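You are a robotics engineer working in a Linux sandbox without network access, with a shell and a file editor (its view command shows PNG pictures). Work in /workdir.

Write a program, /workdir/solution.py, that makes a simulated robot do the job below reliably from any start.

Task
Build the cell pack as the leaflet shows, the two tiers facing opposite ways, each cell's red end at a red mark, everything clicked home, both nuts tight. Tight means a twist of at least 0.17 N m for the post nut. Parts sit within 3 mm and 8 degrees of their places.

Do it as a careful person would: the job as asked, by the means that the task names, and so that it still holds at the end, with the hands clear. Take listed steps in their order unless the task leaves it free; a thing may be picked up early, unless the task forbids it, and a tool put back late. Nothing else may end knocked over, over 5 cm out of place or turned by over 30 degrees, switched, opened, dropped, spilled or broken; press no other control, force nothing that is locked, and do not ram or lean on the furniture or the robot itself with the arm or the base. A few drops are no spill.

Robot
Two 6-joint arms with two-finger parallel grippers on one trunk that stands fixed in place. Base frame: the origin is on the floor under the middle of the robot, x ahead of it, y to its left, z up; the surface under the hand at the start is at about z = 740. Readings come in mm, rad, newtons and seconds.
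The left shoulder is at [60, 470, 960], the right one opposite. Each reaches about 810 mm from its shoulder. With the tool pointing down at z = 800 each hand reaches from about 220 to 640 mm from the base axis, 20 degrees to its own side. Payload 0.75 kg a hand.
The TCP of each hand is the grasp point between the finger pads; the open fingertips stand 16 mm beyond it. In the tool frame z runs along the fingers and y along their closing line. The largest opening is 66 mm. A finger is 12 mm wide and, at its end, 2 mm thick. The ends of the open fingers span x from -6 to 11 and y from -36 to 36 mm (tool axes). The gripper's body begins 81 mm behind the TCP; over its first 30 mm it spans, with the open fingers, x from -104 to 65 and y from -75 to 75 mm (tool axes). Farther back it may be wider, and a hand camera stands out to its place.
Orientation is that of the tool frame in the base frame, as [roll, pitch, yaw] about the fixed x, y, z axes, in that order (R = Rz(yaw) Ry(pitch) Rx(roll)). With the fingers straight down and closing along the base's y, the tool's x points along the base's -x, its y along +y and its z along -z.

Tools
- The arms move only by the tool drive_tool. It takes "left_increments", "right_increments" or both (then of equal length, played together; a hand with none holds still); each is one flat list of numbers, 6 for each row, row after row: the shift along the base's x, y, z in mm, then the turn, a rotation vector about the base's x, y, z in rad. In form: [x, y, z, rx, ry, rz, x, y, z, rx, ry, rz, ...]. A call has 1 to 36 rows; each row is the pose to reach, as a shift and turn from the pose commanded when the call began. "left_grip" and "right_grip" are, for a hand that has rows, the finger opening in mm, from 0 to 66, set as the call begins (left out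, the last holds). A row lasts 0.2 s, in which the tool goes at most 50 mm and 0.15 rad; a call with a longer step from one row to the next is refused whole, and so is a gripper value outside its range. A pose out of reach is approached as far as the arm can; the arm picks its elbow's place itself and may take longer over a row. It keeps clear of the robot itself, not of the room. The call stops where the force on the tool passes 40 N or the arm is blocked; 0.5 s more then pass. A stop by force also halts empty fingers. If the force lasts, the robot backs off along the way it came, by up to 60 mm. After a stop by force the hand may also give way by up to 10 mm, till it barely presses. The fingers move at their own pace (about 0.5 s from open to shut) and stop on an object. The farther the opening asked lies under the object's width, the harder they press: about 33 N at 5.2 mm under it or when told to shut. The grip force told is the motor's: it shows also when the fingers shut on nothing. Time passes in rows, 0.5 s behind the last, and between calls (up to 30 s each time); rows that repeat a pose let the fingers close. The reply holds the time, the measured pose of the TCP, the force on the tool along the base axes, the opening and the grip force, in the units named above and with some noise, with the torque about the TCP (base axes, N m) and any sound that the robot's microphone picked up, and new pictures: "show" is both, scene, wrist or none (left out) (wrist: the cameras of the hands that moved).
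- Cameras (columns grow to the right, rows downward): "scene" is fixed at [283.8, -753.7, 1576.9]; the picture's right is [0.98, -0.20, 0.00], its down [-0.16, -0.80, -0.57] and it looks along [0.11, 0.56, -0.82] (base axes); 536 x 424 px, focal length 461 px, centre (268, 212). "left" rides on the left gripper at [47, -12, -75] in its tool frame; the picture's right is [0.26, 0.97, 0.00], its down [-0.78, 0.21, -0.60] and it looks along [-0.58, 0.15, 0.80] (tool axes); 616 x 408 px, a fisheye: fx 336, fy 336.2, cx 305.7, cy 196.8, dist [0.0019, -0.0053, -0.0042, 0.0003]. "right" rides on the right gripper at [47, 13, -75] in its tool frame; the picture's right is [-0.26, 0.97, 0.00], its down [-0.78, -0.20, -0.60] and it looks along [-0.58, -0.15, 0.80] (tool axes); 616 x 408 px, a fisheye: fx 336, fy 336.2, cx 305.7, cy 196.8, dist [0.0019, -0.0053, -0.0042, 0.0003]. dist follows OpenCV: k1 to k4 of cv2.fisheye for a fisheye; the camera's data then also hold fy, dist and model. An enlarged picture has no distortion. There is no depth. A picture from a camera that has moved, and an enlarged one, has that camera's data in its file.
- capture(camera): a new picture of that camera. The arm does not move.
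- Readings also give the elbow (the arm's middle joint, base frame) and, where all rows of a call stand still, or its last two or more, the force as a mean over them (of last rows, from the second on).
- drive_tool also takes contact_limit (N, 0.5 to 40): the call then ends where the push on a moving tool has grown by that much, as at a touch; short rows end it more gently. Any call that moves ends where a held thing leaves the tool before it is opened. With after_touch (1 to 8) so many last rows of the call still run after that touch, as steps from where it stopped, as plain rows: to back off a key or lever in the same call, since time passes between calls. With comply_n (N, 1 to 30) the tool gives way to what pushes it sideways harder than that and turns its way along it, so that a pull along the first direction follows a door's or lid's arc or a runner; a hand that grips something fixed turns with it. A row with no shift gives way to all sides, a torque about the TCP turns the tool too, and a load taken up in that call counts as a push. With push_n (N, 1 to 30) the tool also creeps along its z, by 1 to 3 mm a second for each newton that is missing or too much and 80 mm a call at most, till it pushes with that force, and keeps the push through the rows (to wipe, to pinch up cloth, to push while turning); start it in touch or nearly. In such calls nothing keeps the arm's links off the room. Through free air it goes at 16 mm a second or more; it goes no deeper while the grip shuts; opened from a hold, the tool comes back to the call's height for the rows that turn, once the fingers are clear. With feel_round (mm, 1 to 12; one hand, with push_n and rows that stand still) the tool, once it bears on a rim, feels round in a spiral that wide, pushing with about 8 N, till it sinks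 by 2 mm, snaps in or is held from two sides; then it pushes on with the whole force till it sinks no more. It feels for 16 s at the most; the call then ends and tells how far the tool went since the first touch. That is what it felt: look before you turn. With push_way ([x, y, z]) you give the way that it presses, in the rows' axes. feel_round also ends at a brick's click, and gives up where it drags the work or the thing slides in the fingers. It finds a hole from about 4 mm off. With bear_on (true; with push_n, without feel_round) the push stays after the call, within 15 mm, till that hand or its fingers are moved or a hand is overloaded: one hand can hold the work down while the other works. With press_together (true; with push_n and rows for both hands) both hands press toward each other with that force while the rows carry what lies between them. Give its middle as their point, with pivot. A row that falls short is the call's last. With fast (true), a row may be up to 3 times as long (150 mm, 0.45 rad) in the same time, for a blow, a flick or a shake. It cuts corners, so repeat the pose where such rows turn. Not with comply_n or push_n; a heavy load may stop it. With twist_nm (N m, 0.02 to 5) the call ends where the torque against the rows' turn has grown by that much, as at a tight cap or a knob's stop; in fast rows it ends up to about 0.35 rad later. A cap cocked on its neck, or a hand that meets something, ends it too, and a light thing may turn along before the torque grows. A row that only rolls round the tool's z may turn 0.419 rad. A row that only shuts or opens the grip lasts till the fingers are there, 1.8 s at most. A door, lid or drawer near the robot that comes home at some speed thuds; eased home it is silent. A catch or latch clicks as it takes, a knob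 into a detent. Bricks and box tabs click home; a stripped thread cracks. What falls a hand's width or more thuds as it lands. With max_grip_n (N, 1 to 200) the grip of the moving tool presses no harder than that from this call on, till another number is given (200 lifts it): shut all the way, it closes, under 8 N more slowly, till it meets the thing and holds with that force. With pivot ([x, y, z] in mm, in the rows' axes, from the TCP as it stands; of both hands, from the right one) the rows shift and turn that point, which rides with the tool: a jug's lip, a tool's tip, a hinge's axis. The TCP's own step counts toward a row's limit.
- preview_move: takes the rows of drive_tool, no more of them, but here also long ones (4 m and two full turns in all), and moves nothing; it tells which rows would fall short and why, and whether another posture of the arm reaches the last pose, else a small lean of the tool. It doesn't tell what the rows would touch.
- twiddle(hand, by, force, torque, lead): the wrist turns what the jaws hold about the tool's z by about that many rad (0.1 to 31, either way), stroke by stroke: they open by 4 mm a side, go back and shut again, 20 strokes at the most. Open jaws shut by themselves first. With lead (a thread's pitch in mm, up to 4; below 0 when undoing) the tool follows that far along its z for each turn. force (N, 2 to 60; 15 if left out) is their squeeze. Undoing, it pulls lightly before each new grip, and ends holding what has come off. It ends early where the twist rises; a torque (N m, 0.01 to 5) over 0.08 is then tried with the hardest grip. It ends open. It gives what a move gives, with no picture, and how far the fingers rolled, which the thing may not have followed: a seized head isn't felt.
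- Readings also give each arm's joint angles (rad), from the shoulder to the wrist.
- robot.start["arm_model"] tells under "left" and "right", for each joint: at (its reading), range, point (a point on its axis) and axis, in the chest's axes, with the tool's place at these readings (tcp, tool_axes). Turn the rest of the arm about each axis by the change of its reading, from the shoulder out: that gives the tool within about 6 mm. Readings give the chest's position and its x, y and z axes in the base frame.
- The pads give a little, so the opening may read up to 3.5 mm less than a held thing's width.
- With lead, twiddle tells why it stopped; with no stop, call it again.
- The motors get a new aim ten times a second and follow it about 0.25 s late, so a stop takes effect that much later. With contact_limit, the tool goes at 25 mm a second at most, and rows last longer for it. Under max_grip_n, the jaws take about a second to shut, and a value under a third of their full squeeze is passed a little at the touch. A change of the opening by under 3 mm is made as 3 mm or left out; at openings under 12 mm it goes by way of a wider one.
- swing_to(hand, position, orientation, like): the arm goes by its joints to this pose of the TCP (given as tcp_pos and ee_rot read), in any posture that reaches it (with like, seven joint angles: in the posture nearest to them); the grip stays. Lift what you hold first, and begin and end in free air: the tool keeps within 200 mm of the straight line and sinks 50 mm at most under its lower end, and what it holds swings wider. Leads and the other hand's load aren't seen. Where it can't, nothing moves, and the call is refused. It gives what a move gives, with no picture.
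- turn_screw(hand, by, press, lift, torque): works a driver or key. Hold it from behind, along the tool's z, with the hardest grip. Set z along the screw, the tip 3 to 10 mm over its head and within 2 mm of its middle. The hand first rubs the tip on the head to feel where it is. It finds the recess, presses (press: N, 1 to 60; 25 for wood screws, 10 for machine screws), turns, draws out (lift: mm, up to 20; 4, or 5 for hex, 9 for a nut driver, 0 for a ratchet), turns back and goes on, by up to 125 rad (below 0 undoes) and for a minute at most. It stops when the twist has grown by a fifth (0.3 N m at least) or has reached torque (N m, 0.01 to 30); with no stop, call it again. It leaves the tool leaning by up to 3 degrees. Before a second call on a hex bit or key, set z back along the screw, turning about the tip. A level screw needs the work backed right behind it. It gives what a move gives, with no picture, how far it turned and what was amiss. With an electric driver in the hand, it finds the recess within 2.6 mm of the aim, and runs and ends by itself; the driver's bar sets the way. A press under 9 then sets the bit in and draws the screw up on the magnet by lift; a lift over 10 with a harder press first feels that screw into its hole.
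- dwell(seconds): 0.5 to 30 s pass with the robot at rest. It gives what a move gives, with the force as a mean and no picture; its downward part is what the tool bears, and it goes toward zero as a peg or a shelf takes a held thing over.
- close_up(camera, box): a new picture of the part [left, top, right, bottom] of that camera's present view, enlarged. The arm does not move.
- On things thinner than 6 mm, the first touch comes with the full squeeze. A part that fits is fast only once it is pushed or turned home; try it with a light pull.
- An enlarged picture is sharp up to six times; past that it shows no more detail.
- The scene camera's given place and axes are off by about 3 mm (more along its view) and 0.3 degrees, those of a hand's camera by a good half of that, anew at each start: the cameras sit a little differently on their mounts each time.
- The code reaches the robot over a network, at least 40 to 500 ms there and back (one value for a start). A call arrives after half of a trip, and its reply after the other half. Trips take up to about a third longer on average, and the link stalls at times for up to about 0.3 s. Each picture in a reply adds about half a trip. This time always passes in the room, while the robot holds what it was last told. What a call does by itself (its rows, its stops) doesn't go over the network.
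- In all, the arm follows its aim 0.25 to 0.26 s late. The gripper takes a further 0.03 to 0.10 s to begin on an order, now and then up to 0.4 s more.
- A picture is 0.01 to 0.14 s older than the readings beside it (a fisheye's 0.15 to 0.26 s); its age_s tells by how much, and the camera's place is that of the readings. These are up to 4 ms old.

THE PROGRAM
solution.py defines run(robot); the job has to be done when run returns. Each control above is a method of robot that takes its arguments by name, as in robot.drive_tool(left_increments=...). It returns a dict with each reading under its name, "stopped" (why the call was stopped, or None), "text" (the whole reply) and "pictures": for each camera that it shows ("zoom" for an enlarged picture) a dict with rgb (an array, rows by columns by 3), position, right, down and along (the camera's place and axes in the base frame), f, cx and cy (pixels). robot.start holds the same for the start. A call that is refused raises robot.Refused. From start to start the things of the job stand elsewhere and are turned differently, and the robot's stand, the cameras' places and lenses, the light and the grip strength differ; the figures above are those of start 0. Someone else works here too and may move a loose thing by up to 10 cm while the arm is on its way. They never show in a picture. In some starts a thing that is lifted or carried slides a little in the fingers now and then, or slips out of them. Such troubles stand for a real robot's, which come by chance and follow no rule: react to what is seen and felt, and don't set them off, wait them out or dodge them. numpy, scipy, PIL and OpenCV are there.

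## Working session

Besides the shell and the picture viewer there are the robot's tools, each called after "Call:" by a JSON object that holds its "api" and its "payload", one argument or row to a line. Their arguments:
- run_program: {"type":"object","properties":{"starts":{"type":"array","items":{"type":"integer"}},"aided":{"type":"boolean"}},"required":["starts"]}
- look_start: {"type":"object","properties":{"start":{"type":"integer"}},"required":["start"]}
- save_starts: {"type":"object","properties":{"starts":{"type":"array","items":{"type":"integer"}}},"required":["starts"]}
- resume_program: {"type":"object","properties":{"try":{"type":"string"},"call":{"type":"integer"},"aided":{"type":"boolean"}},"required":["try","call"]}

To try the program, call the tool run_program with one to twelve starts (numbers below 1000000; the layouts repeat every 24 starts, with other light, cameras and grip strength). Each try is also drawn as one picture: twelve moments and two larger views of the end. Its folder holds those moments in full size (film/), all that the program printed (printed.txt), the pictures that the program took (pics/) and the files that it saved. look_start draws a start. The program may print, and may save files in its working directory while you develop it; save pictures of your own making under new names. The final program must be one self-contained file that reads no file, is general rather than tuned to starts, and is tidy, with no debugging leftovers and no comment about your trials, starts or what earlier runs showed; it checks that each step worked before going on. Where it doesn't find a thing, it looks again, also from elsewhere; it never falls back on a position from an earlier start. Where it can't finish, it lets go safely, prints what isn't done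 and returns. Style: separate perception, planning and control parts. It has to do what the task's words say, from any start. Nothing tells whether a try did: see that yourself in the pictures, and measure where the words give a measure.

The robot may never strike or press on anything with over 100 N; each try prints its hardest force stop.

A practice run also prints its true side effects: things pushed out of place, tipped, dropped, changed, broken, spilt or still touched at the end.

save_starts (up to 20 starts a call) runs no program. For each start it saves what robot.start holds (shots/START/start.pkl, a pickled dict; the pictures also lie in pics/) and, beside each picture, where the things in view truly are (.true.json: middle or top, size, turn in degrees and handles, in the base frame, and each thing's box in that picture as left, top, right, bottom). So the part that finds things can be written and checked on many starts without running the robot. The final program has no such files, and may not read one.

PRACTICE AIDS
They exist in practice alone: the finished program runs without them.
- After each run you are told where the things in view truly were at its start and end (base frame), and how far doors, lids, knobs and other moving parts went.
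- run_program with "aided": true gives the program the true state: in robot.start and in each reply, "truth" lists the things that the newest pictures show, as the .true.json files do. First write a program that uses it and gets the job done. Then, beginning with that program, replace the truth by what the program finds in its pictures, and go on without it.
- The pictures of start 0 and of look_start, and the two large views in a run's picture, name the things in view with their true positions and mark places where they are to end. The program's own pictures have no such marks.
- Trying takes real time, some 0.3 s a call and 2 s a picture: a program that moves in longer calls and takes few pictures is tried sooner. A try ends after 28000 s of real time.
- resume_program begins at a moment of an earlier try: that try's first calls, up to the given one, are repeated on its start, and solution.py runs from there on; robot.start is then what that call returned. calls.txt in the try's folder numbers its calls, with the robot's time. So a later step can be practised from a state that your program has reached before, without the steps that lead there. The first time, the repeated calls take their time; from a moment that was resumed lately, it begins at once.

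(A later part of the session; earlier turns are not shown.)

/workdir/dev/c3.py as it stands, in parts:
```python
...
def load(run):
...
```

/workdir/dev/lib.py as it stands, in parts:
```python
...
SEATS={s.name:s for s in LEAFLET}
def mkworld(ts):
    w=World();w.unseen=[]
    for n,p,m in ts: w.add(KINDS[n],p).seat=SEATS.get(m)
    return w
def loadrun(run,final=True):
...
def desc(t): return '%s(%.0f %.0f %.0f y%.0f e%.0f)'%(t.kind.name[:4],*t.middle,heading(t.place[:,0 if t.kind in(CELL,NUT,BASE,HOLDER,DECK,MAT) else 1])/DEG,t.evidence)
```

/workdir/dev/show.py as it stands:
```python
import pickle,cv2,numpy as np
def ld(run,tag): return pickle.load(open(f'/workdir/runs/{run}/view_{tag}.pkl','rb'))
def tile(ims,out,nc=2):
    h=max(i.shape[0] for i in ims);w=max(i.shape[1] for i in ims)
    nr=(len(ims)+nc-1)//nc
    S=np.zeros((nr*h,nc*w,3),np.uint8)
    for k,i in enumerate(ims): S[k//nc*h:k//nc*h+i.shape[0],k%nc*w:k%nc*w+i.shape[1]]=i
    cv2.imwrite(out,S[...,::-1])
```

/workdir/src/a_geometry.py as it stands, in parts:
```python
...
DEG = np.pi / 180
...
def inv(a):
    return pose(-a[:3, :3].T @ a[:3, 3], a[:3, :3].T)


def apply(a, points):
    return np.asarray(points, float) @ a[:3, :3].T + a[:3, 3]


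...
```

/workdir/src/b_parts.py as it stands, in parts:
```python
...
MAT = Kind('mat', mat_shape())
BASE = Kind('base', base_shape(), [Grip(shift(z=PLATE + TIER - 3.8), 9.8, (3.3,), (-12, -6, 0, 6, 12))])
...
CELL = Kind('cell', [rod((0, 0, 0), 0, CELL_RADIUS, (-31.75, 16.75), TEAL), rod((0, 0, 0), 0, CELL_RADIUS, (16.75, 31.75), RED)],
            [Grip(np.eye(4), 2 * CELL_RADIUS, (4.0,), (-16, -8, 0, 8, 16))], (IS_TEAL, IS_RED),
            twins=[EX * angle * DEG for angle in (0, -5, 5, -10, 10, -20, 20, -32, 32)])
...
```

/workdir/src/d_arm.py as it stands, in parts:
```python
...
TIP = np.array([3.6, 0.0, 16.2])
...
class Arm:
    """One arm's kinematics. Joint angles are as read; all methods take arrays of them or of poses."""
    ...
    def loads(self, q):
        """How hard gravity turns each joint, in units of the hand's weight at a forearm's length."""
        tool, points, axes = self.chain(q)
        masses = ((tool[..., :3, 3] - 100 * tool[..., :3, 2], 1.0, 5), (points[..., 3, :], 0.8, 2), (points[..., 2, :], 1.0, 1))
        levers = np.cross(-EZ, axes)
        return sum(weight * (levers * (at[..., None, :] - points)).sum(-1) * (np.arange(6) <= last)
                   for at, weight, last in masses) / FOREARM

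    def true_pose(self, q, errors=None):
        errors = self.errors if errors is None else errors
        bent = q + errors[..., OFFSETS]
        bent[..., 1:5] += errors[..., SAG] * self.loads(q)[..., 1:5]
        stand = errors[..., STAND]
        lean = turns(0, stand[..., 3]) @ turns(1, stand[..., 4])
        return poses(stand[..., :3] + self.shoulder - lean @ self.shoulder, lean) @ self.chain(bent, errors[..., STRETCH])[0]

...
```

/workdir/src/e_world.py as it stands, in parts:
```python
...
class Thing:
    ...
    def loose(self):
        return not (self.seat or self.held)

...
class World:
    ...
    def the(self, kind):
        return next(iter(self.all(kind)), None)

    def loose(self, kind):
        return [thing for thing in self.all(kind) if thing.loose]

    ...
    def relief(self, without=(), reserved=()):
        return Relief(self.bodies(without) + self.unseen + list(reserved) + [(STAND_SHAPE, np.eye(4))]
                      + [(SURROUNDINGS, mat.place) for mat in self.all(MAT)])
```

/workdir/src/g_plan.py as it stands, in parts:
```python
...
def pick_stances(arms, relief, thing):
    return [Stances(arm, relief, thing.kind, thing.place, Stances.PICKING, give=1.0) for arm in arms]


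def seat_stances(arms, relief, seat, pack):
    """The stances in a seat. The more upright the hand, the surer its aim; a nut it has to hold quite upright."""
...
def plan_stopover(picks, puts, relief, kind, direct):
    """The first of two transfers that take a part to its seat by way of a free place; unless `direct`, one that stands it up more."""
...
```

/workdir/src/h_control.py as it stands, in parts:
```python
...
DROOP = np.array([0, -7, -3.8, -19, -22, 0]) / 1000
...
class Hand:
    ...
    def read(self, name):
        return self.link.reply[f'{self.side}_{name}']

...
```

```bash
cd /workdir; f(){ awk "/checkpoint $2/{f=1} /checkpoint $3/{f=0} f" runs/$1/log.txt | grep -E "approach|enter|press|seated|snap|released|feel" | sed 's/  */ /g' | cut -c1-130; }; echo S2; f 041_start2 "right nut" "cover"; echo S19;  f 041_start19 "right nut" "green fuse"; echo S4; f 041_start4 "right nut" "green fuse"
```

```text
S2
 1667 c959 approach r yell(283 -113 746 y0 e78) cost 3.11 tilts 45 45 w 28.80 40.80 to yellow fuse
 1710 c987 press 7 [-0.92 0.19 0.42] from [-0.81 0.41 2.92]
 1713 c990 enter yellow fuse 0.00 [6.45 6.48] 
 1722 c995 press 25 [-2.43 -0.09 2.55] from [0.11 0.57 6.46]
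 1723 c996 released yell(499 12 835 y90 e58) in pack [-2.2 18.75 74.04 0.85 1.21 -0.44] gap 40.70
 1740 c1007 press 34 [-3.2 -1.95 3.63] from [-0.29 0.63 4.09]
 1753 c1015 seated yellow fuse 1.00 170 [-0.16 -0.25 1.85 1.48 -0.75 0.07]
 1768 c1024 press 26 [0.28 0.79 7.19] from [-0.05 -0.07 2.88]
 1776 c1031 seated yellow fuse 1.00 170 [-0.2 -0.28 1.81 1.56 -0.86 0.05]
 1795 c1042 press 34 [-3.03 -1.07 6.66] from [-0.76 0.44 2.91]
 1803 c1049 seated yellow fuse 1.00 169 [-0.2 -0.2 1.47 1.64 -1.03 -0.06]
 1831 c1066 press 34 [-0.49 0.06 7.59] from [ 0.21 -0.24 3.11]
 1838 c1073 seated yellow fuse 1.00 169 [-0.2 -0.25 1.31 1.62 -1. -0.06]
 1848 c1079 text ['heard: snap']
 1850 c1080 press 12 [-1.02 -0.27 2.81] from [0.04 0.19 2.11]
 1852 c1082 approach r gree(332 -151 755 y161 e75) cost 4.76 tilts 37 53 w 28.80 40.80 to green fuse
 1896 c1111 press 7 [0.4 0.06 0.12] from [ 0.36 -0.29 2.9 ]
 1899 c1114 enter green fuse 0.00 [6.4 6.44] 
 1906 c1118 text ['heard: snap']
 1907 c1119 press 25 [-1.25 -0. 0.62] from [0.3 0.16 6.42]
 1908 c1120 released gree(499 -27 833 y90 e63) in pack [ -1.07 -19.25 72.11 1.3 0.92 -0.24] gap 40.70
 1911 c1122 approach r cove(418 -107 772 y91 e0) cost 0.84 tilts 23 23 w 20.00 32.00 to cover
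 1954 c1154 press 7 [0.62 2.04 5.81] from [0.98 2.04 6.27]
 1963 c1156 !feel [ 0.15 5.19 -4.48 1.15 -0.53 0.21]
 1966 c1159 enter cover 0.00 [10.63 9.94] 
 1968 c1160 released cove(499 -0 837 y89 e0) in pack [ 1.22 7.22 67.87 -0.52 -0.06 -1.23] gap 32.10
 1995 c1173 press 30 [ 0.85 3.25 20.72] from [ 1.37 1.02 10.62]
 2007 c1181 seated cover 0.28 77 [ 0.03 0.03 1.87 -0.22 0.03 0.03]
 2016 c1187 approach r cove(499 -8 831 y90 e0) cost 0.84 tilts 22 22 w 20.00 32.00 to cover
 2023 c1191 approach r cove(498 -5 833 y90 e0) cost 2.66 tilts 40 45 w 20.00 32.00 to cover
 2064 c1222 enter cover 0.00 [3.58 3.89] 
 2066 c1223 released cove(499 -8 832 y90 e0) in pack [ 1.13 -0.27 61.34 0.23 -0.42 -0.18] gap 32.10
 2084 c1231 text ['heard: snap']
 2086 c1232 press 12 [ 0.97 -1.76 2.31] from [ 0.99 -0.68 2.73]
S19
 1815 c1035 approach l yell(278 154 744 y3 e38) cost 2.58 tilts 45 45 w 28.80 40.80 to yellow fuse
 1871 c1066 press 7 [1.08 0.02 2.3 ] from [ 1.19 -0.03 3.78]
 1888 c1068 !feel [ 0.35 -0.55 -3.87 -1.44 -4.43 0.74]
 1890 c1071 enter yellow fuse 0.00 [5.62 5.66] 
 1899 c1076 press 25 [-1.42 -0.26 3.43] from [-0.45 -0.72 5.64]
 1900 c1077 released yell(481 6 836 y86 e57) in pack [-1.32 18.89 74.93 -1.23 0.41 0.1 ] gap 40.60
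 1919 c1089 press 26 [-1.44 0.98 6.61] from [ 0.38 -0.27 4.08]
 1932 c1097 seated yellow fuse 0.79 134 [ 0.07 0.34 2.75 -1.39 -0.02 0.13]
 1947 c1106 press 26 [ 0.7 -2.19 12.12] from [ 0.45 -0.04 3.26]
 1955 c1113 seated yellow fuse 0.79 134 [ 0.06 0.31 2.52 -1.38 -0.11 0.14]
 1970 c1122 press 26 [ 1.22 -2.28 14.61] from [ 0.68 -0.9 3.01]
 1978 c1129 seated yellow fuse 0.79 134 [ 0.1 0.35 2.13 -1.39 -0.31 0.1 ]
 2004 c1145 press 30 [-1.79 1.52 4.44] from [ 1.23 -1.34 3.32]
 2011 c1152 seated yellow fuse 0.80 135 [ 0.06 0.33 1.9 -1.28 -0.43 0.11]
 2031 c1164 press 34 [-3.7 3.71 2.15] from [-0.26 0.07 2.71]
 2038 c1171 seated yellow fuse 0.79 134 [ 0.06 0.26 1.71 -1.37 -0.36 0.14]
 2055 c1181 press 30 [-0.28 -0.42 10.26] from [-0.18 0.3 2.27]
 2062 c1188 seated yellow fuse 0.81 137 [-0.01 0.31 1.65 -1.36 -0.62 0.1 ]
 2089 c1205 press 34 [-1. 0.57 5.61] from [0.3 0.07 2.48]
 2097 c1212 seated yellow fuse 0.80 135 [ 0.08 0.36 1.05 -1.41 -0.26 0.13]
 2113 c1222 press 30 [-1.01 -0.47 8.34] from [-0.25 -0.52 2.11]
 2121 c1229 seated yellow fuse 0.81 137 [ 0.03 0.27 1.18 -1.34 -0.68 0.19]
 2137 c1239 press 26 [ 0.03 -0.72 10.96] from [-0.12 -0.29 2.02]
 2145 c1246 seated yellow fuse 0.80 136 [ 0.06 0.27 0.94 -1.27 -0.21 0.19]
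 2162 c1257 text ['heard: snap']
 2164 c1258 press 12 [-0.9 0.3 2.31] from [ 0.04 -0.78 2.09]
 2166 c1260 approach r gree(280 -32 744 y-19 e73) cost 2.91 tilts 8 8 w 28.80 40.80 to [ 344.45 -148.24 754.45]
 2205 c1281 released gree(338 -141 755 y-150 e58) in pack [-127.35 -147.61 5.06 -93.12 50.67 94.17] gap 40.90
 2208 c1283 approach r gree(338 -141 755 y-150 e58) cost 3.39 tilts 45 45 w 28.80 40.80 to green fuse
 2248 c1307 press 7 [-0.5 -0.22 -0.84] from [-0.46 -0.37 2.55]
 2251 c1310 enter green fuse 0.00 [5.47 5.4 ] 
 2259 c1315 press 25 [-2.28 -0.57 1.96] from [0.77 0.14 5.43]
 2260 c1316 released gree(475 -31 834 y86 e45) in pack [ -2.06 -19.88 73.46 0.84 0.93 -0.34] gap 40.90
 2290 c1337 press 34 [-0.72 0.35 5.52] from [-0.47 -0.39 2.97]
 2298 c1344 seated green fuse 0.99 165 [ 0.07 -0.24 1.92 1.31 -0.55 -0.28]
 2318 c1356 press 30 [-0.93 -0.71 2.67] from [0.19 0.18 2.26]
 2325 c1363 seated green fuse 0.97 161 [ 0.02 -0.2 1.62 1.15 -0.66 -0.27]
 2344 c1374 press 30 [-1.04 0.73 4.53] from [-1.31 0.53 2.05]
 2351 c1381 seated green fuse 0.99 165 [ 0.06 -0.2 1.37 1.23 -0.83 -0.34]
 2380 c1398 press 34 [-1.42 -1.06 2.9 ] from [-0.7 -0.09 2.19]
 2388 c1405 seated green fuse 0.90 142 [ 0.03 -0.24 0.73 1.2 -0.42 -0.26]
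 2402 c1413 text ['heard: snap']
 2403 c1414 press 26 [-1.67 -1.97 2.04] from [-0.53 -0.42 1.64]
S4
 1464 c926 approach r yell(392 35 754 y-26 e34) cost 5.08 tilts 22 67 w 28.80 34.80 to yellow fuse
 1498 c950 press 7 [0.06 0.09 0.15] from [0.02 0.11 2.82]
 1500 c953 enter yellow fuse 0.00 [6.26 6.2 ] 
 1504 c955 text ['heard: snap']
 1505 c956 press 15 [ 0.03 -0.29 0.71] from [0.04 0.16 6.23]
 1506 c957 released yell(478 21 833 y88 e52) in pack [ 0.27 18.61 72.2 0.5 1.1 0. ] gap 40.70
 1508 c959 approach l gree(446 186 754 y-150 e73) cost 3.93 tilts 45 45 w 28.80 40.80 to green fuse
 1552 c987 press 7 [-0.04 0.04 -0.08] from [ 0.23 -0.22 2.9 ]
 1554 c990 enter green fuse 0.00 [5.52 5.54] 
 1562 c995 press 25 [-2.62 0.02 1.91] from [-0.05 -0.25 5.53]
 1563 c996 released gree(474 -17 834 y88 e52) in pack [ -2.44 -18.95 73.4 -0.68 0.92 0.41] gap 40.70
 1580 c1008 press 30 [-0.57 -0.03 9.67] from [ 0.46 -0.18 4.96]
 1591 c1016 seated green fuse 0.99 167 [ 0.05 0.05 3.01 -1.59 -1.43 0.13]
 1607 c1026 press 26 [-0.76 -0.91 5.94] from [ 0.6 -1.86 4.16]
 1614 c1033 seated green fuse 1.00 169 [ 0.05 0.15 2.77 -1.76 -1.27 0.1 ]
 1631 c1045 press 30 [-2.36 0.43 7.52] from [-0.01 -0.75 3.83]
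 1637 c1052 seated green fuse 0.99 168 [ 0.04 0.23 2.67 -1.86 -1.1 0.06]
 1660 c1067 press 26 [ 0.31 -1.39 7.68] from [0.58 0.42 4.42]
 1666 c1074 seated green fuse 0.99 168 [ 0.03 0.09 2.54 -1.58 -1.33 0.12]
 1683 c1085 press 30 [-1.51 1.56 8.52] from [ 0.18 -0.01 3.36]
 1689 c1092 seated green fuse 0.99 167 [ 0.03 0.08 2.32 -1.8 -1.3 0.16]
 1704 c1102 press 26 [ 0.15 -1.67 8.6 ] from [-0.6 0.13 3.16]
 1711 c1109 seated green fuse 0.99 167 [ 0.04 0.05 1.99 -1.76 -1.42 0.15]
 1734 c1125 press 30 [-0.38 -0.75 7.37] from [ 0.03 -0.84 3.37]
 1740 c1132 seated green fuse 1.00 169 [ 0.03 0.07 1.94 -1.55 -1.28 0.13]
 1756 c1142 press 26 [-0.12 -0.93 8.03] from [ 0.34 -0.12 2.74]
 1762 c1149 seated green fuse 0.99 168 [-0.01 -0.04 1.65 -1.21 -1.32 0.11]
 1778 c1159 press 30 [ 0.05 -0.21 7.43] from [0.31 0.43 2.6 ]
 1784 c1166 seated green fuse 0.99 164 [ 0.05 0.1 1.57 -1.6 -1.34 0.12]
 1808 c1182 press 30 [-0.05 -0.52 8.2 ] from [-0.52 0.66 2.6 ]
 1814 c1189 seated green fuse 0.99 166 [ 0.03 0.13 1.28 -1.52 -1.18 0.1 ]
 1830 c1199 press 30 [-0.8 1.13 5.18] from [ 0.99 -0.28 2.28]
 1837 c1206 seated green fuse 0.99 167 [ 0.05 0.16 0.97 -1.46 -1.22 0.09]
 1854 c1217 press 34 [-1.97 2.73 2.23] from [0.17 0.33 1.88]
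 1860 c1224 seated green fuse 0.99 143 [ 0.12 0.02 0.69 -1.22 -1.41 0.27]
```

```bash
cd /workdir; cat > /tmp/t3.py <<'E'
exec(open('/workdir/dev/lib.py').read())
def tr(run,a,b):
    D=pickle.load(open(f'/workdir/runs/{run}/dev.pkl','rb'));A={}
    for s,(e,g) in D['arms'].items(): A[s]=Arm(s,g);A[s].errors=e
    for c,s,aim,q,F,held,_ in D['trace']:
        if a<=c<=b:
            t=A[s].true_pose(q);print(c,s[0],apply(t,TIP),'tilt%.0f'%(np.arccos(-t[2,2])/DEG),'F',F[:3],F[3:],'lead',((aim-q-DROOP*A[s].loads(q))*1000).round())
tr('041_start0',1044,1063);print();tr('041_start0',988,994);print();tr('041_start2',1061,1066);tr('041_start2',1076,1080)
E
python3 /tmp/t3.py; grep -n "c10[67]" runs/041_start0/calls.txt | head -3; sed -n 1060,1064p runs/041_start0/calls.txt | cut -c1-400
```

```text
1044 l [478.48 -22.32 842.61] tilt42 F [-3.   1.3 10.8] [0.44 0.08 0.46] lead [ 0. 33.  4. -9. -5.  2.]
1046 l [477.15 -22.5  842.08] tilt45 F [  6.1 -12.6  12.1] [ 0.11 -0.08  0.22] lead [ -2.  35.  20. -19.  -0.  -6.]
1047 l [476.44 -22.01 840.92] tilt45 F [ 1.7 -2.5 15.9] [-0.14 -0.38 -0.14] lead [ -2.  51.  19. -36.   7.   1.]
1048 l [475.03 -22.09 840.4 ] tilt44 F [-1.7  6.9 19.6] [-0.16 -0.59 -0.36] lead [ -1.  65.  29. -42.   5.  -9.]
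1049 l [474.47 -22.02 839.77] tilt44 F [  9.4 -18.4  26.5] [ 0.19 -0.52  0.1 ] lead [ -2.  81.  31. -56.  12.  -4.]
1050 l [474.63 -21.81 840.  ] tilt44 F [-3.   7.9 -1.6] [-0.14  0.06 -0.2 ] lead [-0.  1. -2. -1.  1.  1.]
1051 l [474.83 -21.9  840.29] tilt44 F [-3.2  7.  -1.3] [-0.15 -0.01 -0.17] lead [-1.  1. -1. -0.  2.  1.]
1052 l [475.06 -22.97 866.  ] tilt44 F [ 2.7 -3.8 -5.8] [-0.15 -0.06 -0.2 ] lead [  0. -19.  -6.  -3.   5.   3.]
1054 l [484.37 -22.72 854.4 ] tilt38 F [-10.7  17.8   0.2] [-0.15 -0.14 -0.13] lead [  5.  31. -21. -12.  12.  10.]
1055 l [484.62 -22.83 854.65] tilt37 F [ 1.4 -3.6 -5.5] [-0.01  0.03  0.01] lead [  2. -17.  -1.   5.  -5.  -2.]
1056 l [485.03 -23.23 855.83] tilt38 F [-1.7  2.6 -4.8] [-0.11 -0.06 -0.04] lead [  2. -16.  -2.   3.  -4.  -0.]
1057 l [485.46 -23.7  851.79] tilt38 F [-8.9 16.5  4.9] [-0.23  0.02 -0.12] lead [ 2. 27.  8. -9. -3.  5.]
1058 l [483.63 -23.77 851.5 ] tilt37 F [-4.4  9.8  9.9] [-0.21 -0.3  -0.21] lead [  1.  37.  30. -20.  -3. -11.]
1059 l [483.14 -23.34 851.24] tilt37 F [  9.5 -14.9  18.4] [-0.04 -0.11 -0.05] lead [  1.  58.  23. -36.  13.   1.]
1060 l [482.96 -23.04 850.94] tilt37 F [ 6.1 -7.4 21.9] [-0.2  -0.39 -0.11] lead [  1.  72.  29. -47.  19.   1.]
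1061 l [482.9  -22.93 850.83] tilt37 F [ 15.2 -22.4  26.3] [-0.04 -0.18  0.02] lead [  1.  83.  35. -58.  23.   2.]
1062 l [482.97 -22.37 852.37] tilt36 F [-6.5 14.5 -1. ] [-0.18 -0.06 -0.14] lead [ 0. 31.  7. -3.  1.  0.]
1063 l [484.98 -24.4  855.27] tilt37 F [ 1.5 -4.7 -3.9] [-0.01  0.04 -0.01] lead [-0.  0.  4. -7.  8. -2.]

988 r [482.81  16.08 837.6 ] tilt52 F [ -4.5 -10.7   9.8] [ 0.08 -0.34  0.25] lead [ 2. 41.  8. 25. -0.  3.]
989 r [482.89  15.73 836.86] tilt52 F [-1.2 -6.  14.2] [-0.13 -0.52 -0.11] lead [ 3. 53. 16. 36. -1.  0.]
990 r [482.97  15.67 834.32] tilt51 F [ 1.8 -2.9 18.3] [-0.03 -0.36 -0.09] lead [ 5. 64. 24. 45.  1. -2.]
991 r [482.88  15.66 832.51] tilt51 F [11.8 15.7 24.6] [-0.28 -0.47 -0.2 ] lead [ 6. 74. 30. 63.  3.  1.]
992 r [482.74  15.94 832.4 ] tilt51 F [ 1.2  2.2 -0.9] [0.04 0.1  0.06] lead [ 0.  0.  0. -2.  1.  4.]
993 r [482.85  15.98 832.61] tilt51 F [1.4 3.1 0. ] [-0.01  0.1  -0.07] lead [ 0.  0.  0. -1.  1. -1.]
994 r [482.45  15.46 856.09] tilt51 F [-0.4 -2.9 -5.8] [ 0.15 -0.09  0.26] lead [  0. -20.  -7.  -3.   1.   0.]

1061 r [502.06  10.75 848.73] tilt37 F [15.1 20.1 15. ] [-0.18 -0.16 -0.17] lead [ 2. 55. 21. 32. 19. -3.]
1062 r [501.05   9.87 848.16] tilt37 F [ 6.1  4.3 18.4] [ 0.23 -0.31  0.08] lead [ 3. 69. 30. 34. 18. -2.]
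1063 r [500.79   9.58 847.96] tilt37 F [16.3 20.6 26.6] [-0.1   0.02 -0.22] lead [ 4. 80. 37. 43. 20. -6.]
1064 r [500.67   9.55 847.84] tilt37 F [15.5 17.4 30.6] [ 0.14 -0.05 -0.08] lead [ 4. 91. 43. 51. 25. -8.]
1065 r [500.78   9.29 848.9 ] tilt37 F [ -8.7 -16.   -1.3] [ 0.25 -0.17  0.22] lead [ 0. 31.  7.  3.  2.  0.]
1066 r [502.51  11.29 853.62] tilt37 F [13.5 21.3 -2.8] [-0.27  0.14 -0.22] lead [ 0.  2.  9.  2.  2. -2.]
1076 r [502.62  10.46 851.7 ] tilt38 F [-5.4 -8.8  2.5] [-0.13  0.14 -0.09] lead [-0. 21.  4. -0. -3. -2.]
1077 r [502.04  11.59 851.31] tilt38 F [ 8.1 12.3 -4.5] [-0.16 -0.03 -0.05] lead [  2. -13. -11.  -1.   6.   1.]
1078 r [502.88  11.44 849.  ] tilt38 F [4.8 8.1 5.6] [-0.19  0.2  -0.21] lead [-0. 28. -3.  9.  6. -8.]
1079 r [501.66  11.44 848.48] tilt38 F [ 0.5 -1.3 10. ] [ 0.25 -0.28  0.33] lead [-1. 37. 16. 27. 12. -1.]
1080 r [501.85  10.96 849.66] tilt37 F [ -7.9 -12.   -1. ] [0.15 0.01 0.05] lead [ 1.  0.  5. -6. -6.  6.]
1060 1963.0 s drive_tool
1061 1964.8 s drive_tool
1062 1966.3 s drive_tool
1063 1967.8 s drive_tool
1064 1969.7 s drive_tool
```

```bash
cd /workdir; for s in 0 4 10 19; do grep -B5 -A6 "did not get hold" runs/041_start$s/log.txt | sed 's/  */ /g' | cut -c1-130 | grep -v "pack True"; echo; done; cat src/d_arm.py | sed -n 1,125p
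```

```text
 996 c515 press 26 [-3.5 1.53 0.75] from [-0.53 1.06 10.07]
 999 c517 == checkpoint upper cell 5
 999 c517 approach r cell(366 -332 759 y-1 e58) cost 2.54 tilts 15 18 w 18.30 30.30 to upper cell 1
 1011 c523 measure cell 1.00 248 [ 0.08 0.21 0.3 -4.44 -0.36 0.12]
 1011 c523 seen [ 0.17 0.15 0.02 -9.2 1. 0.29] ok
 1017 c526 FAILED the fingers did not get hold of the cell
 1017 c526 grasp miss [-1.42 -0.46 -2.67 0.11 0.23 0.09] gap 30.00 0.00
 1031 c534 approach r cell(298 -299 749 y-12 e29) cost 3.15 tilts 29 36 w 18.30 30.30 to upper cell 1
 1044 c540 measure cell 0.97 205 [ 0.67 0.08 9.56 -1.2 -13.27 -1.77]
 1044 c540 seen [ 6.49 5.84 9.64 -3.77 -17.81 11.51] ok
 1049 c542 grasp miss [-0.26 0.27 -0.18 0.25 0.12 0.1 ] gap 16.80 32.90

 778 c468 press 17 [-0.5 0.9 0.59] from [ 1.3 0.44 10.06]
 780 c470 == checkpoint upper cell 5
 780 c470 approach r cell(364 -304 759 y-1 e34) cost 2.65 tilts 23 25 w 18.30 30.30 to upper cell 1
 791 c476 measure cell 0.87 214 [ 0.13 -0.3 -0.44 3.67 0.29 0.07]
 791 c476 seen [ 0.52 -1.19 -0.81 2.16 -0.62 -0.22] ok
 796 c479 FAILED the fingers did not get hold of the cell
 796 c479 grasp miss [-0.24 -0.06 -1.6 0.25 0.27 -0.26] gap 30.00 0.00
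 809 c487 approach r cell(365 -268 759 y-1 e35) cost 2.29 tilts 17 16 w 18.30 30.30 to upper cell 1
 820 c493 measure cell 0.94 144 [ 0.38 0.25 -0.42 -0.33 -1.92 0.23]
 820 c493 seen [ 0.31 0.96 -0.69 -7.75 -1.24 -0.31] ok
 824 c495 grasp miss [-0.47 -0.23 -0.97 0.2 0.13 -0.2 ] gap 17.00 32.80
--
 947 c579 press 17 [-2.73 1.91 0.36] from [-1.2 0.7 9.5]
 950 c581 == checkpoint upper cell 3
 950 c581 approach r cell(365 -305 759 y-2 e52) cost 4.43 tilts 32 30 w 18.30 30.30 to upper cell 4
 960 c587 measure cell 0.97 161 [ 0.22 0.08 0.63 1.9 -0.32 0.15]
 960 c587 seen [ 0.4 -0.39 0.47 -2.02 -1.54 0.89] ok
 965 c590 FAILED the fingers did not get hold of the cell
 965 c590 grasp miss [ 0.16 0.74 -1.18 0.23 0.22 0.04] gap 30.00 0.00
 978 c598 approach r cell(365 -305 759 y-1 e93) cost 3.49 tilts 30 31 w 18.30 30.30 to upper cell 4
 988 c604 measure cell 0.95 228 [ 0.15 0.17 0.42 -0.36 -0.44 0.29]
 988 c604 seen [-0.25 0.14 0.16 -5.49 1.1 -0.01] ok
 992 c606 grasp miss [-0.65 -0.02 -0.55 0.1 0.29 0.4 ] gap 17.00 32.80

 930 c558 press 26 [-1.75 1.26 -0.43] from [ 0.06 0.4 10.46]
 932 c560 == checkpoint upper cell 5
 932 c560 approach r cell(405 -204 758 y0 e100) cost 2.57 tilts 8 8 w 18.30 30.30 to upper cell 1
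 946 c566 measure cell 0.91 180 [-0.1 0.03 -0.18 -2.32 -0.19 -0.19]
 946 c566 seen [-0.1 0.03 -0.18 -2.32 -0.19 -0.19] ok
 952 c570 FAILED the fingers did not get hold of the cell
 952 c570 grasp miss [-0.26 -0.33 0.22 -0.37 -0.16 0.19] gap 30.00 0.10
 967 c578 approach r cell(317 -202 749 y91 e53) cost 2.49 tilts 16 16 w 18.30 30.30 to upper cell 1
 978 c584 measure cell 0.92 217 [-0.11 0.12 0.87 2.62 12.66 0.09]
 978 c584 seen [-1.19 -0.34 0.85 1.56 8.2 -1.94] ok
 986 c590 grasp miss [ 0.62 -0.99 0.58 -0.36 0.02 0.15] gap 16.80 33.00

 893 c492 press 34 [-4.69 1.03 -0.61] from [-0.44 1.74 9.37]
 896 c494 == checkpoint upper cell 5
 896 c494 approach r cell(373 -284 759 y1 e43) cost 2.48 tilts 7 9 w 18.30 30.30 to upper cell 1
 907 c500 measure cell 1.00 220 [ 0.11 0.15 0.23 -0.17 -0.4 0.12]
 907 c500 seen [ 0.03 -0.08 -0.02 -4.63 1.01 0.04] ok
 913 c503 FAILED the fingers did not get hold of the cell
 913 c503 grasp miss [-0.75 -0.06 -1.29 0.3 0.2 0.04] gap 29.90 0.10
 921 c509 approach r cell(415 -206 759 y-175 e40) cost 2.70 tilts 23 25 w 18.30 30.30 to upper cell 1
 931 c514 measure cell 0.95 159 [-0.09 -0.1 0.5 -1.84 -0.69 -0.29]
 931 c514 seen [-0.71 0.03 0.47 -1.74 -1.98 -0.97] ok
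 938 c518 grasp miss [-0.97 -0.18 -0.66 0.03 0.15 0.29] gap 16.80 33.20



# =====================================================================================
# The robot: its hands' shape, its arms' kinematics and how their readings err
# =====================================================================================

TIP = np.array([3.6, 0.0, 16.2])
WIDEST = 66.0
DOWN = np.diag([-1.0, 1.0, -1.0])
UPPER_ARM, FOREARM, HAND_LENGTH = np.array([59.55, 0.0, 300.0]), 300.0, 199.7
JOINT_LOW = np.array([-3.054, -1.815, 0.45, -3.054, 0.2, -3.054])
JOINT_HIGH = np.array([3.054, 1.221, 3.106, 3.054, 2.199, 3.054])

# An arm's errors and their usual sizes: joint offsets, sag under gravity, link lengths,
# the shift and tilt of its stand, the shift and turn of its camera.
OFFSETS, SAG, STRETCH, STAND, MOUNT = slice(0, 6), slice(6, 10), slice(10, 12), slice(12, 17), slice(17, 23)
ERROR_SIZES = np.r_[[2 * DEG] * 6, [0.6 * DEG] * 4, 2, 2, 3, 3, 3, [0.5 * DEG] * 2, [1.2] * 3, [0.2 * DEG] * 3]


def finger_points(side, gap, depths):
    """The corners of a finger's sections at some distances behind its tip, in the tool's frame."""
    return np.array([(x, side * (gap / 2 + y), TIP[2] - d) for d in depths
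                     for x in (8.7 + 0.19 * d, -1.4 - 0.354 * d) for y in (0.1 * d - 0.2, min(1.3 + 0.46 * d, 27))])


def fingertip_shape(gap):
    solids = [Solid(finger_points(side, gap, (0, 42)), BLACK) for side in (-1, 1)]
    for solid in solids:
        solid.edges = solid.edges[solid.edges[:, :2, 2].max(1) > 0]
    return solids


def finger_shape(gap):
    """What the fingers hide from the hand's camera."""
    return [Solid(points, FINGER, traced=False) for side in (-1, 1)
            for points in (finger_points(side, gap, (0, 56, 85)),
                           corners((0, 32), side * (gap / 2 + np.array([5, 28])), (-46, -80)))]


@lru_cache(maxsize=None)
def hand_cloud(narrow, wide):
    """Points on the fingertips at two openings, on the fingers' shanks, and on the hand's body."""
    tips = skin([Solid(finger_points(side, gap, (0, 18)), FINGER) for side in (-1, 1) for gap in {narrow, wide}], 2.0)
    shanks = skin(finger_shape(wide), 6.0)
    body = [box((-40, 40), (-75, 75), (-81, -130), FINGER), box((25, 66), (-30, 30), (-68, -110), FINGER),
            box((-104, -30), (-35, 35), (-85, -140), FINGER), box((-45, 45), (-45, 45), (-130, -230), FINGER)]
    return tips, shanks[shanks[:, 2] < TIP[2] - 18], skin(body, 20.0)


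def turns(axis, angles):
    """Rotation matrices about one of the axes (0, 1 or 2), for an array of angles."""
    out = np.zeros(np.shape(angles) + (3, 3))
    a, b = (axis + 1) % 3, (axis + 2) % 3
    out[..., axis, axis] = 1
    out[..., a, a] = out[..., b, b] = np.cos(angles)
    out[..., b, a] = np.sin(angles)
    out[..., a, b] = -out[..., b, a]
    return out


def poses(places, rotations):
    out = np.zeros(np.broadcast_shapes(np.shape(places)[:-1], np.shape(rotations)[:-2]) + (4, 4))
    out[..., :3, :3], out[..., :3, 3], out[..., 3, 3] = rotations, places, 1
    return out


class Arm:
    """One arm's kinematics. Joint angles are as read; all methods take arrays of them or of poses."""

    def __init__(self, side, given_mount):
        self.side, self.sign, self.given_mount = side, 1 if side == 'left' else -1, given_mount
        self.shoulder = np.array([60.0, 470.0 * self.sign, 960.0])
        self.errors = np.zeros(len(ERROR_SIZES))

    def chain(self, q, stretch=np.zeros(2)):
        """The tool's pose, and a point on each joint's axis and that axis."""
        swivel = turns(2, q[..., 0])
        upper, fore = swivel @ turns(1, q[..., 1]), swivel @ turns(1, q[..., 1] + q[..., 2])
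        twisted = fore @ turns(2, q[..., 3])
        tool = twisted @ turns(1, q[..., 4]) @ turns(2, q[..., 5])
        elbow = self.shoulder + upper @ UPPER_ARM + upper[..., 2] * stretch[..., :1]
        wrist = elbow + fore[..., 2] * (FOREARM + stretch[..., 1:])
        shoulder = np.broadcast_to(self.shoulder, elbow.shape)
        return (poses(wrist + tool[..., 2] * HAND_LENGTH, tool),
                np.stack([shoulder, shoulder, elbow, wrist, wrist, wrist], -2),
                np.stack([swivel[..., 2], swivel[..., 1], swivel[..., 1], fore[..., 2], twisted[..., 1], tool[..., 2]], -2))

    def read_pose(self, q):
        return self.chain(q)[0]

    def loads(self, q):
        """How hard gravity turns each joint, in units of the hand's weight at a forearm's length."""
        tool, points, axes = self.chain(q)
        masses = ((tool[..., :3, 3] - 100 * tool[..., :3, 2], 1.0, 5), (points[..., 3, :], 0.8, 2), (points[..., 2, :], 1.0, 1))
        levers = np.cross(-EZ, axes)
        return sum(weight * (levers * (at[..., None, :] - points)).sum(-1) * (np.arange(6) <= last)
                   for at, weight, last in masses) / FOREARM

    def true_pose(self, q, errors=None):
        errors = self.errors if errors is None else errors
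        bent = q + errors[..., OFFSETS]
        bent[..., 1:5] += errors[..., SAG] * self.loads(q)[..., 1:5]
        stand = errors[..., STAND]
        lean = turns(0, stand[..., 3]) @ turns(1, stand[..., 4])
        return poses(stand[..., :3] + self.shoulder - lean @ self.shoulder, lean) @ self.chain(bent, errors[..., STRETCH])[0]

    def mount(self, errors=None):
        """The camera's true pose in the tool's frame."""
        off = (self.errors if errors is None else errors)[..., MOUNT]
        return self.given_mount @ poses(off[..., :3], turns(0, off[..., 3]) @ turns(1, off[..., 4]) @ turns(2, off[..., 5]))

    def read_joints(self, tools):
        """The joint angles at which the tool reads as given; a pose beyond reach gives a straight arm."""
        wrist = tools[..., :3, 3] - HAND_LENGTH * tools[..., :3, 2] - self.shoulder
        upper, crook = np.linalg.norm(UPPER_ARM), np.arctan2(UPPER_ARM[0], UPPER_ARM[2])
        bend = np.arccos(np.clip(((wrist ** 2).sum(-1) - upper ** 2 - FOREARM ** 2) / (2 * upper * FOREARM), -1, 1))
        swivel = np.arctan2(wrist[..., 1], wrist[..., 0])
        lift = np.arctan2(np.hypot(wrist[..., 0], wrist[..., 1]), wrist[..., 2]) - crook \
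            - np.arctan2(FOREARM * np.sin(bend), upper + FOREARM * np.cos(bend))
        m = turns(1, -(lift + bend + crook)) @ turns(2, -swivel) @ tools[..., :3, :3]
        return np.stack([swivel, lift, bend + crook, np.arctan2(m[..., 1, 2], m[..., 0, 2]),
                         np.arccos(np.clip(m[..., 2, 2], -1, 1)), np.arctan2(m[..., 2, 1], -m[..., 2, 0])], -1)

    def joints(self, tools, rounds=3):
        """The joint angles to be read when the tool truly is at the given poses."""
```

```bash
cd /workdir; cat > /tmp/t4.py <<'E'
exec(open('/workdir/dev/lib.py').read())
for run,c0 in (('041_start0',526),('041_start4',479),('041_start4',590),('041_start10',570),('041_start19',503)):
    D=pickle.load(open(f'/workdir/runs/{run}/dev.pkl','rb'));A={};W=mkworld(D['world'])
    for s,(e,g) in D['arms'].items(): A[s]=Arm(s,g);A[s].errors=e
    for c,s,aim,q,F,held,_ in D['trace']:
        if c==c0-1: print(run,apply(inv(W.the(MAT).place)@A[s].true_pose(q),TIP),W.the(MAT).place[:3,3],F)
A,pics,W=loadrun('041_start8');arms=list(A.values());print([desc(t) for t in W.things if not t.seat])
seat=SEATS['upper cell 3']
for t in W.loose(CELL):
    R=W.relief([t]);picks=pick_stances(arms,R,t);puts=seat_stances(arms,R,seat,W.the(BASE).place)
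    print(desc(t),[np.isfinite(p.costs).sum() for p in puts],[np.isfinite(p.costs).sum() for p in picks],[np.isfinite(p.costs+q.costs).sum() for p,q in zip(picks,puts)])
    print(plan_stopover(picks,puts,R,CELL,True),plan_stopover(picks,puts,R,CELL,False))
E
python3 /tmp/t4.py; tail -32 runs/041_start8/log.txt | sed 's/  */ /g' | cut -c1-130 | head -20
```

```text
041_start0 [-134.79 -212.74    4.9 ] [ 525.55 -120.12  750.  ] [-1.3  -1.6   5.2   0.35 -0.2  -0.05]
041_start4 [-135.55 -251.02    5.34] [528.32 -57.69 750.  ] [ 8.1  2.6  8.7 -0.3  0.4  0.2]
041_start4 [-134.75 -250.99    6.07] [528.32 -57.69 750.  ] [-12.9   -5.3    3.7    0.11  -0.32  -0.07]
041_start10 [-136.04 -251.79    4.25] [563.52  47.29 750.  ] [-3.6  -2.3  -0.3   0.21 -0.24 -0.06]
041_start19 [-135.04 -251.26    4.18] [527.27 -30.12 750.  ] [-0.5   1.2   3.8  -0.04  0.21 -0.03]
['fuse(532 -318 760 y-1 e0)', 'base(494 1 759 y-0 e0)', 'mat(491 -48 745 y-1 e0)', 'plug(396 36 755 y-162 e0)', 'yell(290 69 744 y-30 e0)', 'nut(400 -74 762 y-0 e0)', 'nut(390 -167 762 y-0 e0)', 'cell(402 -445 749 y129 e0)', 'cove(307 -164 757 y92 e0)', 'gree(317 -264 745 y-49 e0)']
cell(402 -445 749 y129 e0) [np.int64(34), np.int64(85)] [np.int64(0), np.int64(0)] [np.int64(0), np.int64(0)]
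None None
 945 c509 align 0.60 -> 0.60 in 0, above 6.8
 947 c510 sink 8.83 [-1.22 -2.54 -9.73] F [-8.8, -9.3, 1.6]
 956 c515 text ['heard: snap']
 957 c516 press 30 [-3.34 -2.65 -0.28] from [-0.66 -1.48 9.6 ]
 960 c518 == checkpoint upper cell 1
 960 c518 approach l cell(378 129 759 y-1 e54) cost 2.70 tilts 17 25 w 18.30 30.30 to upper cell 2
 973 c524 measure cell 0.94 217 [ 0.19 0.57 0.59 -14.16 -2.01 0.75]
 973 c524 seen [ 0.19 0.57 0.59 -14.16 -2.01 0.75] ok
 977 c526 grasp miss [-0.75 -0.34 -0.59 -0.2 0.1 -0.32] gap 16.80 33.10
 992 c533 unsteady 2
 992 c534 held 0.88 155 [-0.02 0.26 -0.61 0.04 2.83 -0.09]
 994 c535 pack True [-0.59 -2.92 -0.87 -0.28 -0.08 0.01] [492.25 -0.08 749.48]
 997 c537 align 1.81 -> 0.32 in 1, above 8.4
 1000 c538 sink 15.35 [ -0.49 2.35 -12.38] F [0.4, -0.3, 5.0]
 1001 c539 enter upper cell 2 0.00 [10.29 10.12] 
 1003 c540 released cell(500 -47 802 y180 e54) in pack [ 0.8 -46.89 52.15 0.24 -0.15 -179.98] gap 21.80
 1012 c546 align 2.04 -> 0.77 in 1, above 2.4
 1013 c547 sink 4.36 [-0.52 1.35 -5.26] F [-10.1, 19.4, 4.3]
 1017 c549 text ['heard: snap']
 1018 c550 press 17 [-2.67 0.84 1.32] from [-0.86 1.39 9.6 ]
```

```bash
cd /workdir; awk '/checkpoint looked/{f=1} /checkpoint near/{f=0} f' runs/041_start10/log.txt | sed 's/  */ /g' | cut -c1-700; echo; awk '/checkpoint looked/{f=1} /checkpoint near/{f=0} f' runs/041_start2/log.txt | sed 's/  */ /g' | cut -c1-150 | tail -22
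```

```text
 269 c139 == checkpoint looked
 269 c139 fuse(563 -223 760 y-0 e0) base(564 47 759 y0 e0) uppe(564 318 751 y-180 e0) mat(520 47 745 y0 e0) cell(458 505 749 y-5 e39) cell(422 375 759 y180 e45) cell(421 223 759 y82 e64) cell(366 187 759 y-96 e56) plug(461 82 755 y149 e23) gree(450 158 754 y-150 e35) cell(332 254 749 y102 e35) cell(421 -127 759 y-179 e45) nut(371 -15 755 y180 e25) nut(422 -82 763 y0 e25) yell(477 -30 754 y72 e30) cell(405 -204 759 y-0 e54) cell(404 -242 759 y0 e42) cell(404 -318 759 y-0 e52) cell(317 -203 749 y89 e18) cell(483 -353 759 y-103 e40) cell(490 296 759 y83 e35) cove(382 394 771 y89 e0)
 269 c139 approach l plug(461 82 755 y149 e23) cost 0.62 tilts 3 0 w 16.60 28.60 to [483.35 199.41 754.9 ]
 278 c143 measure plug 0.98 201 [-0.17 -0.43 1.88 -1.15 2.45 0.7 ]
 278 c143 seen [-0.64 -0.01 1.83 0.78 2.63 0.85] ok
 281 c145 grasp miss [-0.37 0.56 -1.16 -0. 0.14 -0.26] gap 16.00 33.40
 287 c151 held 0.96 149 [-0.24 0.09 1.49 2.13 -5.51 0.67]
 291 c153 sink 10.14 [-1.09 0. -2.64] F [-1.8, 1.9, 11.7]
 293 c155 released plug(486 208 756 y150 e50) in pack [-82.21 152.51 6.45 -46.13 81.17 46.98] gap 28.80
 295 c157 approach l gree(450 158 754 y-150 e58) cost 0.53 tilts 1 0 w 28.80 40.80 to [320.45 67.76 744.45]
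 303 c161 measure green fuse 0.94 253 [-0.11 0.21 0.47 1.24 0.37 -0.11]
 303 c161 seen [ 0.23 -0.11 0.34 0.36 -0.14 -0.14] ok
 307 c163 grasp miss [-1.77 -0.95 -0.13 0. -0.04 -0.04] gap 28.00 33.50
 314 c169 held 0.75 150 [-0.11 0.29 0.02 -1. -0.01 -0.44]
 320 c171 sink 32.65 [ 0.28 -1.27 -0.17] F [-8.8, 10.7, 36.2]
 322 c173 released gree(317 72 771 y-149 e60) in pack [-241.03 15.86 21.53 -92.12 51.67 90.3 ] gap 40.80
 324 c174 text ['heard: thud']
 324 c175 approach r nut(422 -82 763 y0 e25) cost 0.35 tilts 2 0 w 22.50 34.50 to [ 486. -144. 750.]
 338 c181 measure nut 0.65 168 [-0.12 -0.62 0.23 -2.33 0.85 -1.24]
 338 c181 seen [-0.99 -2.08 0.32 -2.02 0.77 -1.24] ok
 342 c183 grasp miss [-0. 0.09 0. -0.04 -0.08 0.23] gap 22.80 32.20
 348 c189 held 0.64 141 [ 0.22 0.06 0.31 0.16 0.35 -0.2 ]
 351 c191 sink 9.18 [-0.68 -0.49 -3.2 ] F [-7.8, -6.1, 8.6]
 353 c193 released nut(485 -145 763 y0 e22) in pack [ -78.37 -192.78 0.18 -0.41 0.33 0.28] gap 34.80
 356 c195 approach r yell(478 -30 754 y73 e21) cost 1.70 tilts 22 23 w 28.80 40.80 to [315.55 -91.76 744.45]
 368 c199 !! clarify yell(478 -30 754 y73 e21)
 368 c199 !! look_for yell(478 -30 754 y73 e21)
 384 c208 seen [0. 0. 0. 0. 0. 0.] REPLAN
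 384 c208 FAILED the yellow fuse is not where it was
 399 c216 pack True [ 0.3 -0.27 -0.29 0. -0.13 0.07] [563.83 47.02 749.71]
 399 c216 approach l yell(431 29 754 y73 e46) cost 0.62 tilts 7 8 w 28.80 40.80 to [313.1 84. 744.45]
 410 c221 measure yellow fuse 0.97 277 [ 0.07 -0.07 0.33 -0.23 -0.65 0.09]
 410 c221 seen [-0.67 0.47 0.3 0.35 0.2 0.28] ok
 414 c223 grasp miss [ 0.74 0.69 -0.06 -0.05 -0.22 -0.07] gap 28.00 32.50
 420 c229 held 0.92 214 [-0.26 0.18 0.07 -0.01 -0.27 0. ]
 426 c231 sink 30.68 [ 0.65 -1.44 -0.04] F [-8.0, 10.7, 34.3]
 428 c233 released yell(327 79 769 y90 e68) in pack [-247.49 32.42 20.05 -0.58 89.13 -0.58] gap 40.80
 431 c235 approach l base(564 47 758 y0 e0) cost 1.23 tilts 30 30 w 9.80 21.80 to [462.5 24. 750. ]
 436 c238 seen [-0.34 -0.43 -0.01 -0.26 0.18 -0.14] ok
 441 c240 grasp miss [ 0.49 0.17 0.22 0.12 -0.34 0.03] gap 9.60 32.90
 454 c247 released base(457 18 759 y-1 e0) in pack [0. 0. 0. 0. 0. 0.] gap 21.60
 457 c250 pack True [ 4.63 0. -0.63 -0.06 -0.84 0.4 ] [461.67 18.47 749.74]

 278 c133 held 0.80 152 [ 0.22 0.31 -0.77 -0.04 -0.11 -0.7 ]
 282 c135 sink 9.68 [-0.66 1.2 -4.56] F [-7.1, 4.2, 8.9]
 284 c137 released cell(437 186 758 y90 e30) in pack [-88.23 299.92 8.21 0.29 0.15 88.97] gap 29.90
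 287 c139 approach l yell(423 -48 754 y15 e44) cost 1.22 tilts 30 30 w 28.80 40.80 to [ 282. -103.1 744.45]
 293 c143 measure yellow fuse 0.99 347 [-0.21 0.21 0.82 0.16 0.08 0.33]
 293 c143 seen [-0.65 -0.14 0.74 0.69 -0.88 -0.23] ok
 298 c145 grasp miss [ 0.35 -2.75 0.63 -0.25 -0.22 -0.16] gap 27.70 33.10
 306 c152 held 0.97 285 [-0.36 0.25 -0.26 0.54 -1.2 -0.03]
 310 c154 sink 10.49 [ 0.13 -0.09 -3.27] F [-5.9, 12.0, 11.4]
 313 c156 released yell(283 -113 746 y0 e78) in pack [-245.67 6.18 -4.19 69.94 69.22 -69.51] gap 40.70
 315 c158 approach l uppe(526 165 751 y-179 e0) cost 0.60 tilts 8 8 w 11.00 23.00 to [570.01 228.02 750. ]
 327 c162 seen [-0.01 -0.78 0.32 0.08 -0.04 -0.12] ok
 331 c164 grasp miss [-1.02 -1.05 -0.68 0.12 -0.11 -0.18] gap 10.10 32.70
 344 c170 held 0.95 441 [ 0.33 0.19 -0.31 -0.08 0.11 -0.23]
 348 c172 sink 8.37 [-0.04 0.14 -2.16] F [0.8, -0.3, 10.2]
 350 c174 released uppe(568 230 751 y-120 e0) in pack [ 43.18 335.36 -0.02 -0.28 0.71 -121.07] gap 23.10
 353 c176 approach r base(529 -106 759 y1 e0) cost 1.16 tilts 30 30 w 9.80 21.80 to [507.5 0. 750. ]
 367 c181 seen [ 0.11 0.34 -0.04 0.04 0.14 0. ] ok
 372 c183 grasp miss [-0.08 0.23 0.74 -0.01 -0.4 0.17] gap 9.90 33.40
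 374 c184 STOPPED drive_tool stopped in row 6 (right hand): the force on the tool passed its limit at 40 N (the readings are from after the
 386 c190 released base(509 -4 762 y2 e0) in pack [0. 0. 0. 0. 0. 0.] gap 22.00
 390 c193 pack True [-2.52 0.29 -2.97 0.88 -0.85 0.08] [505.87 -4.13 749.89]
```

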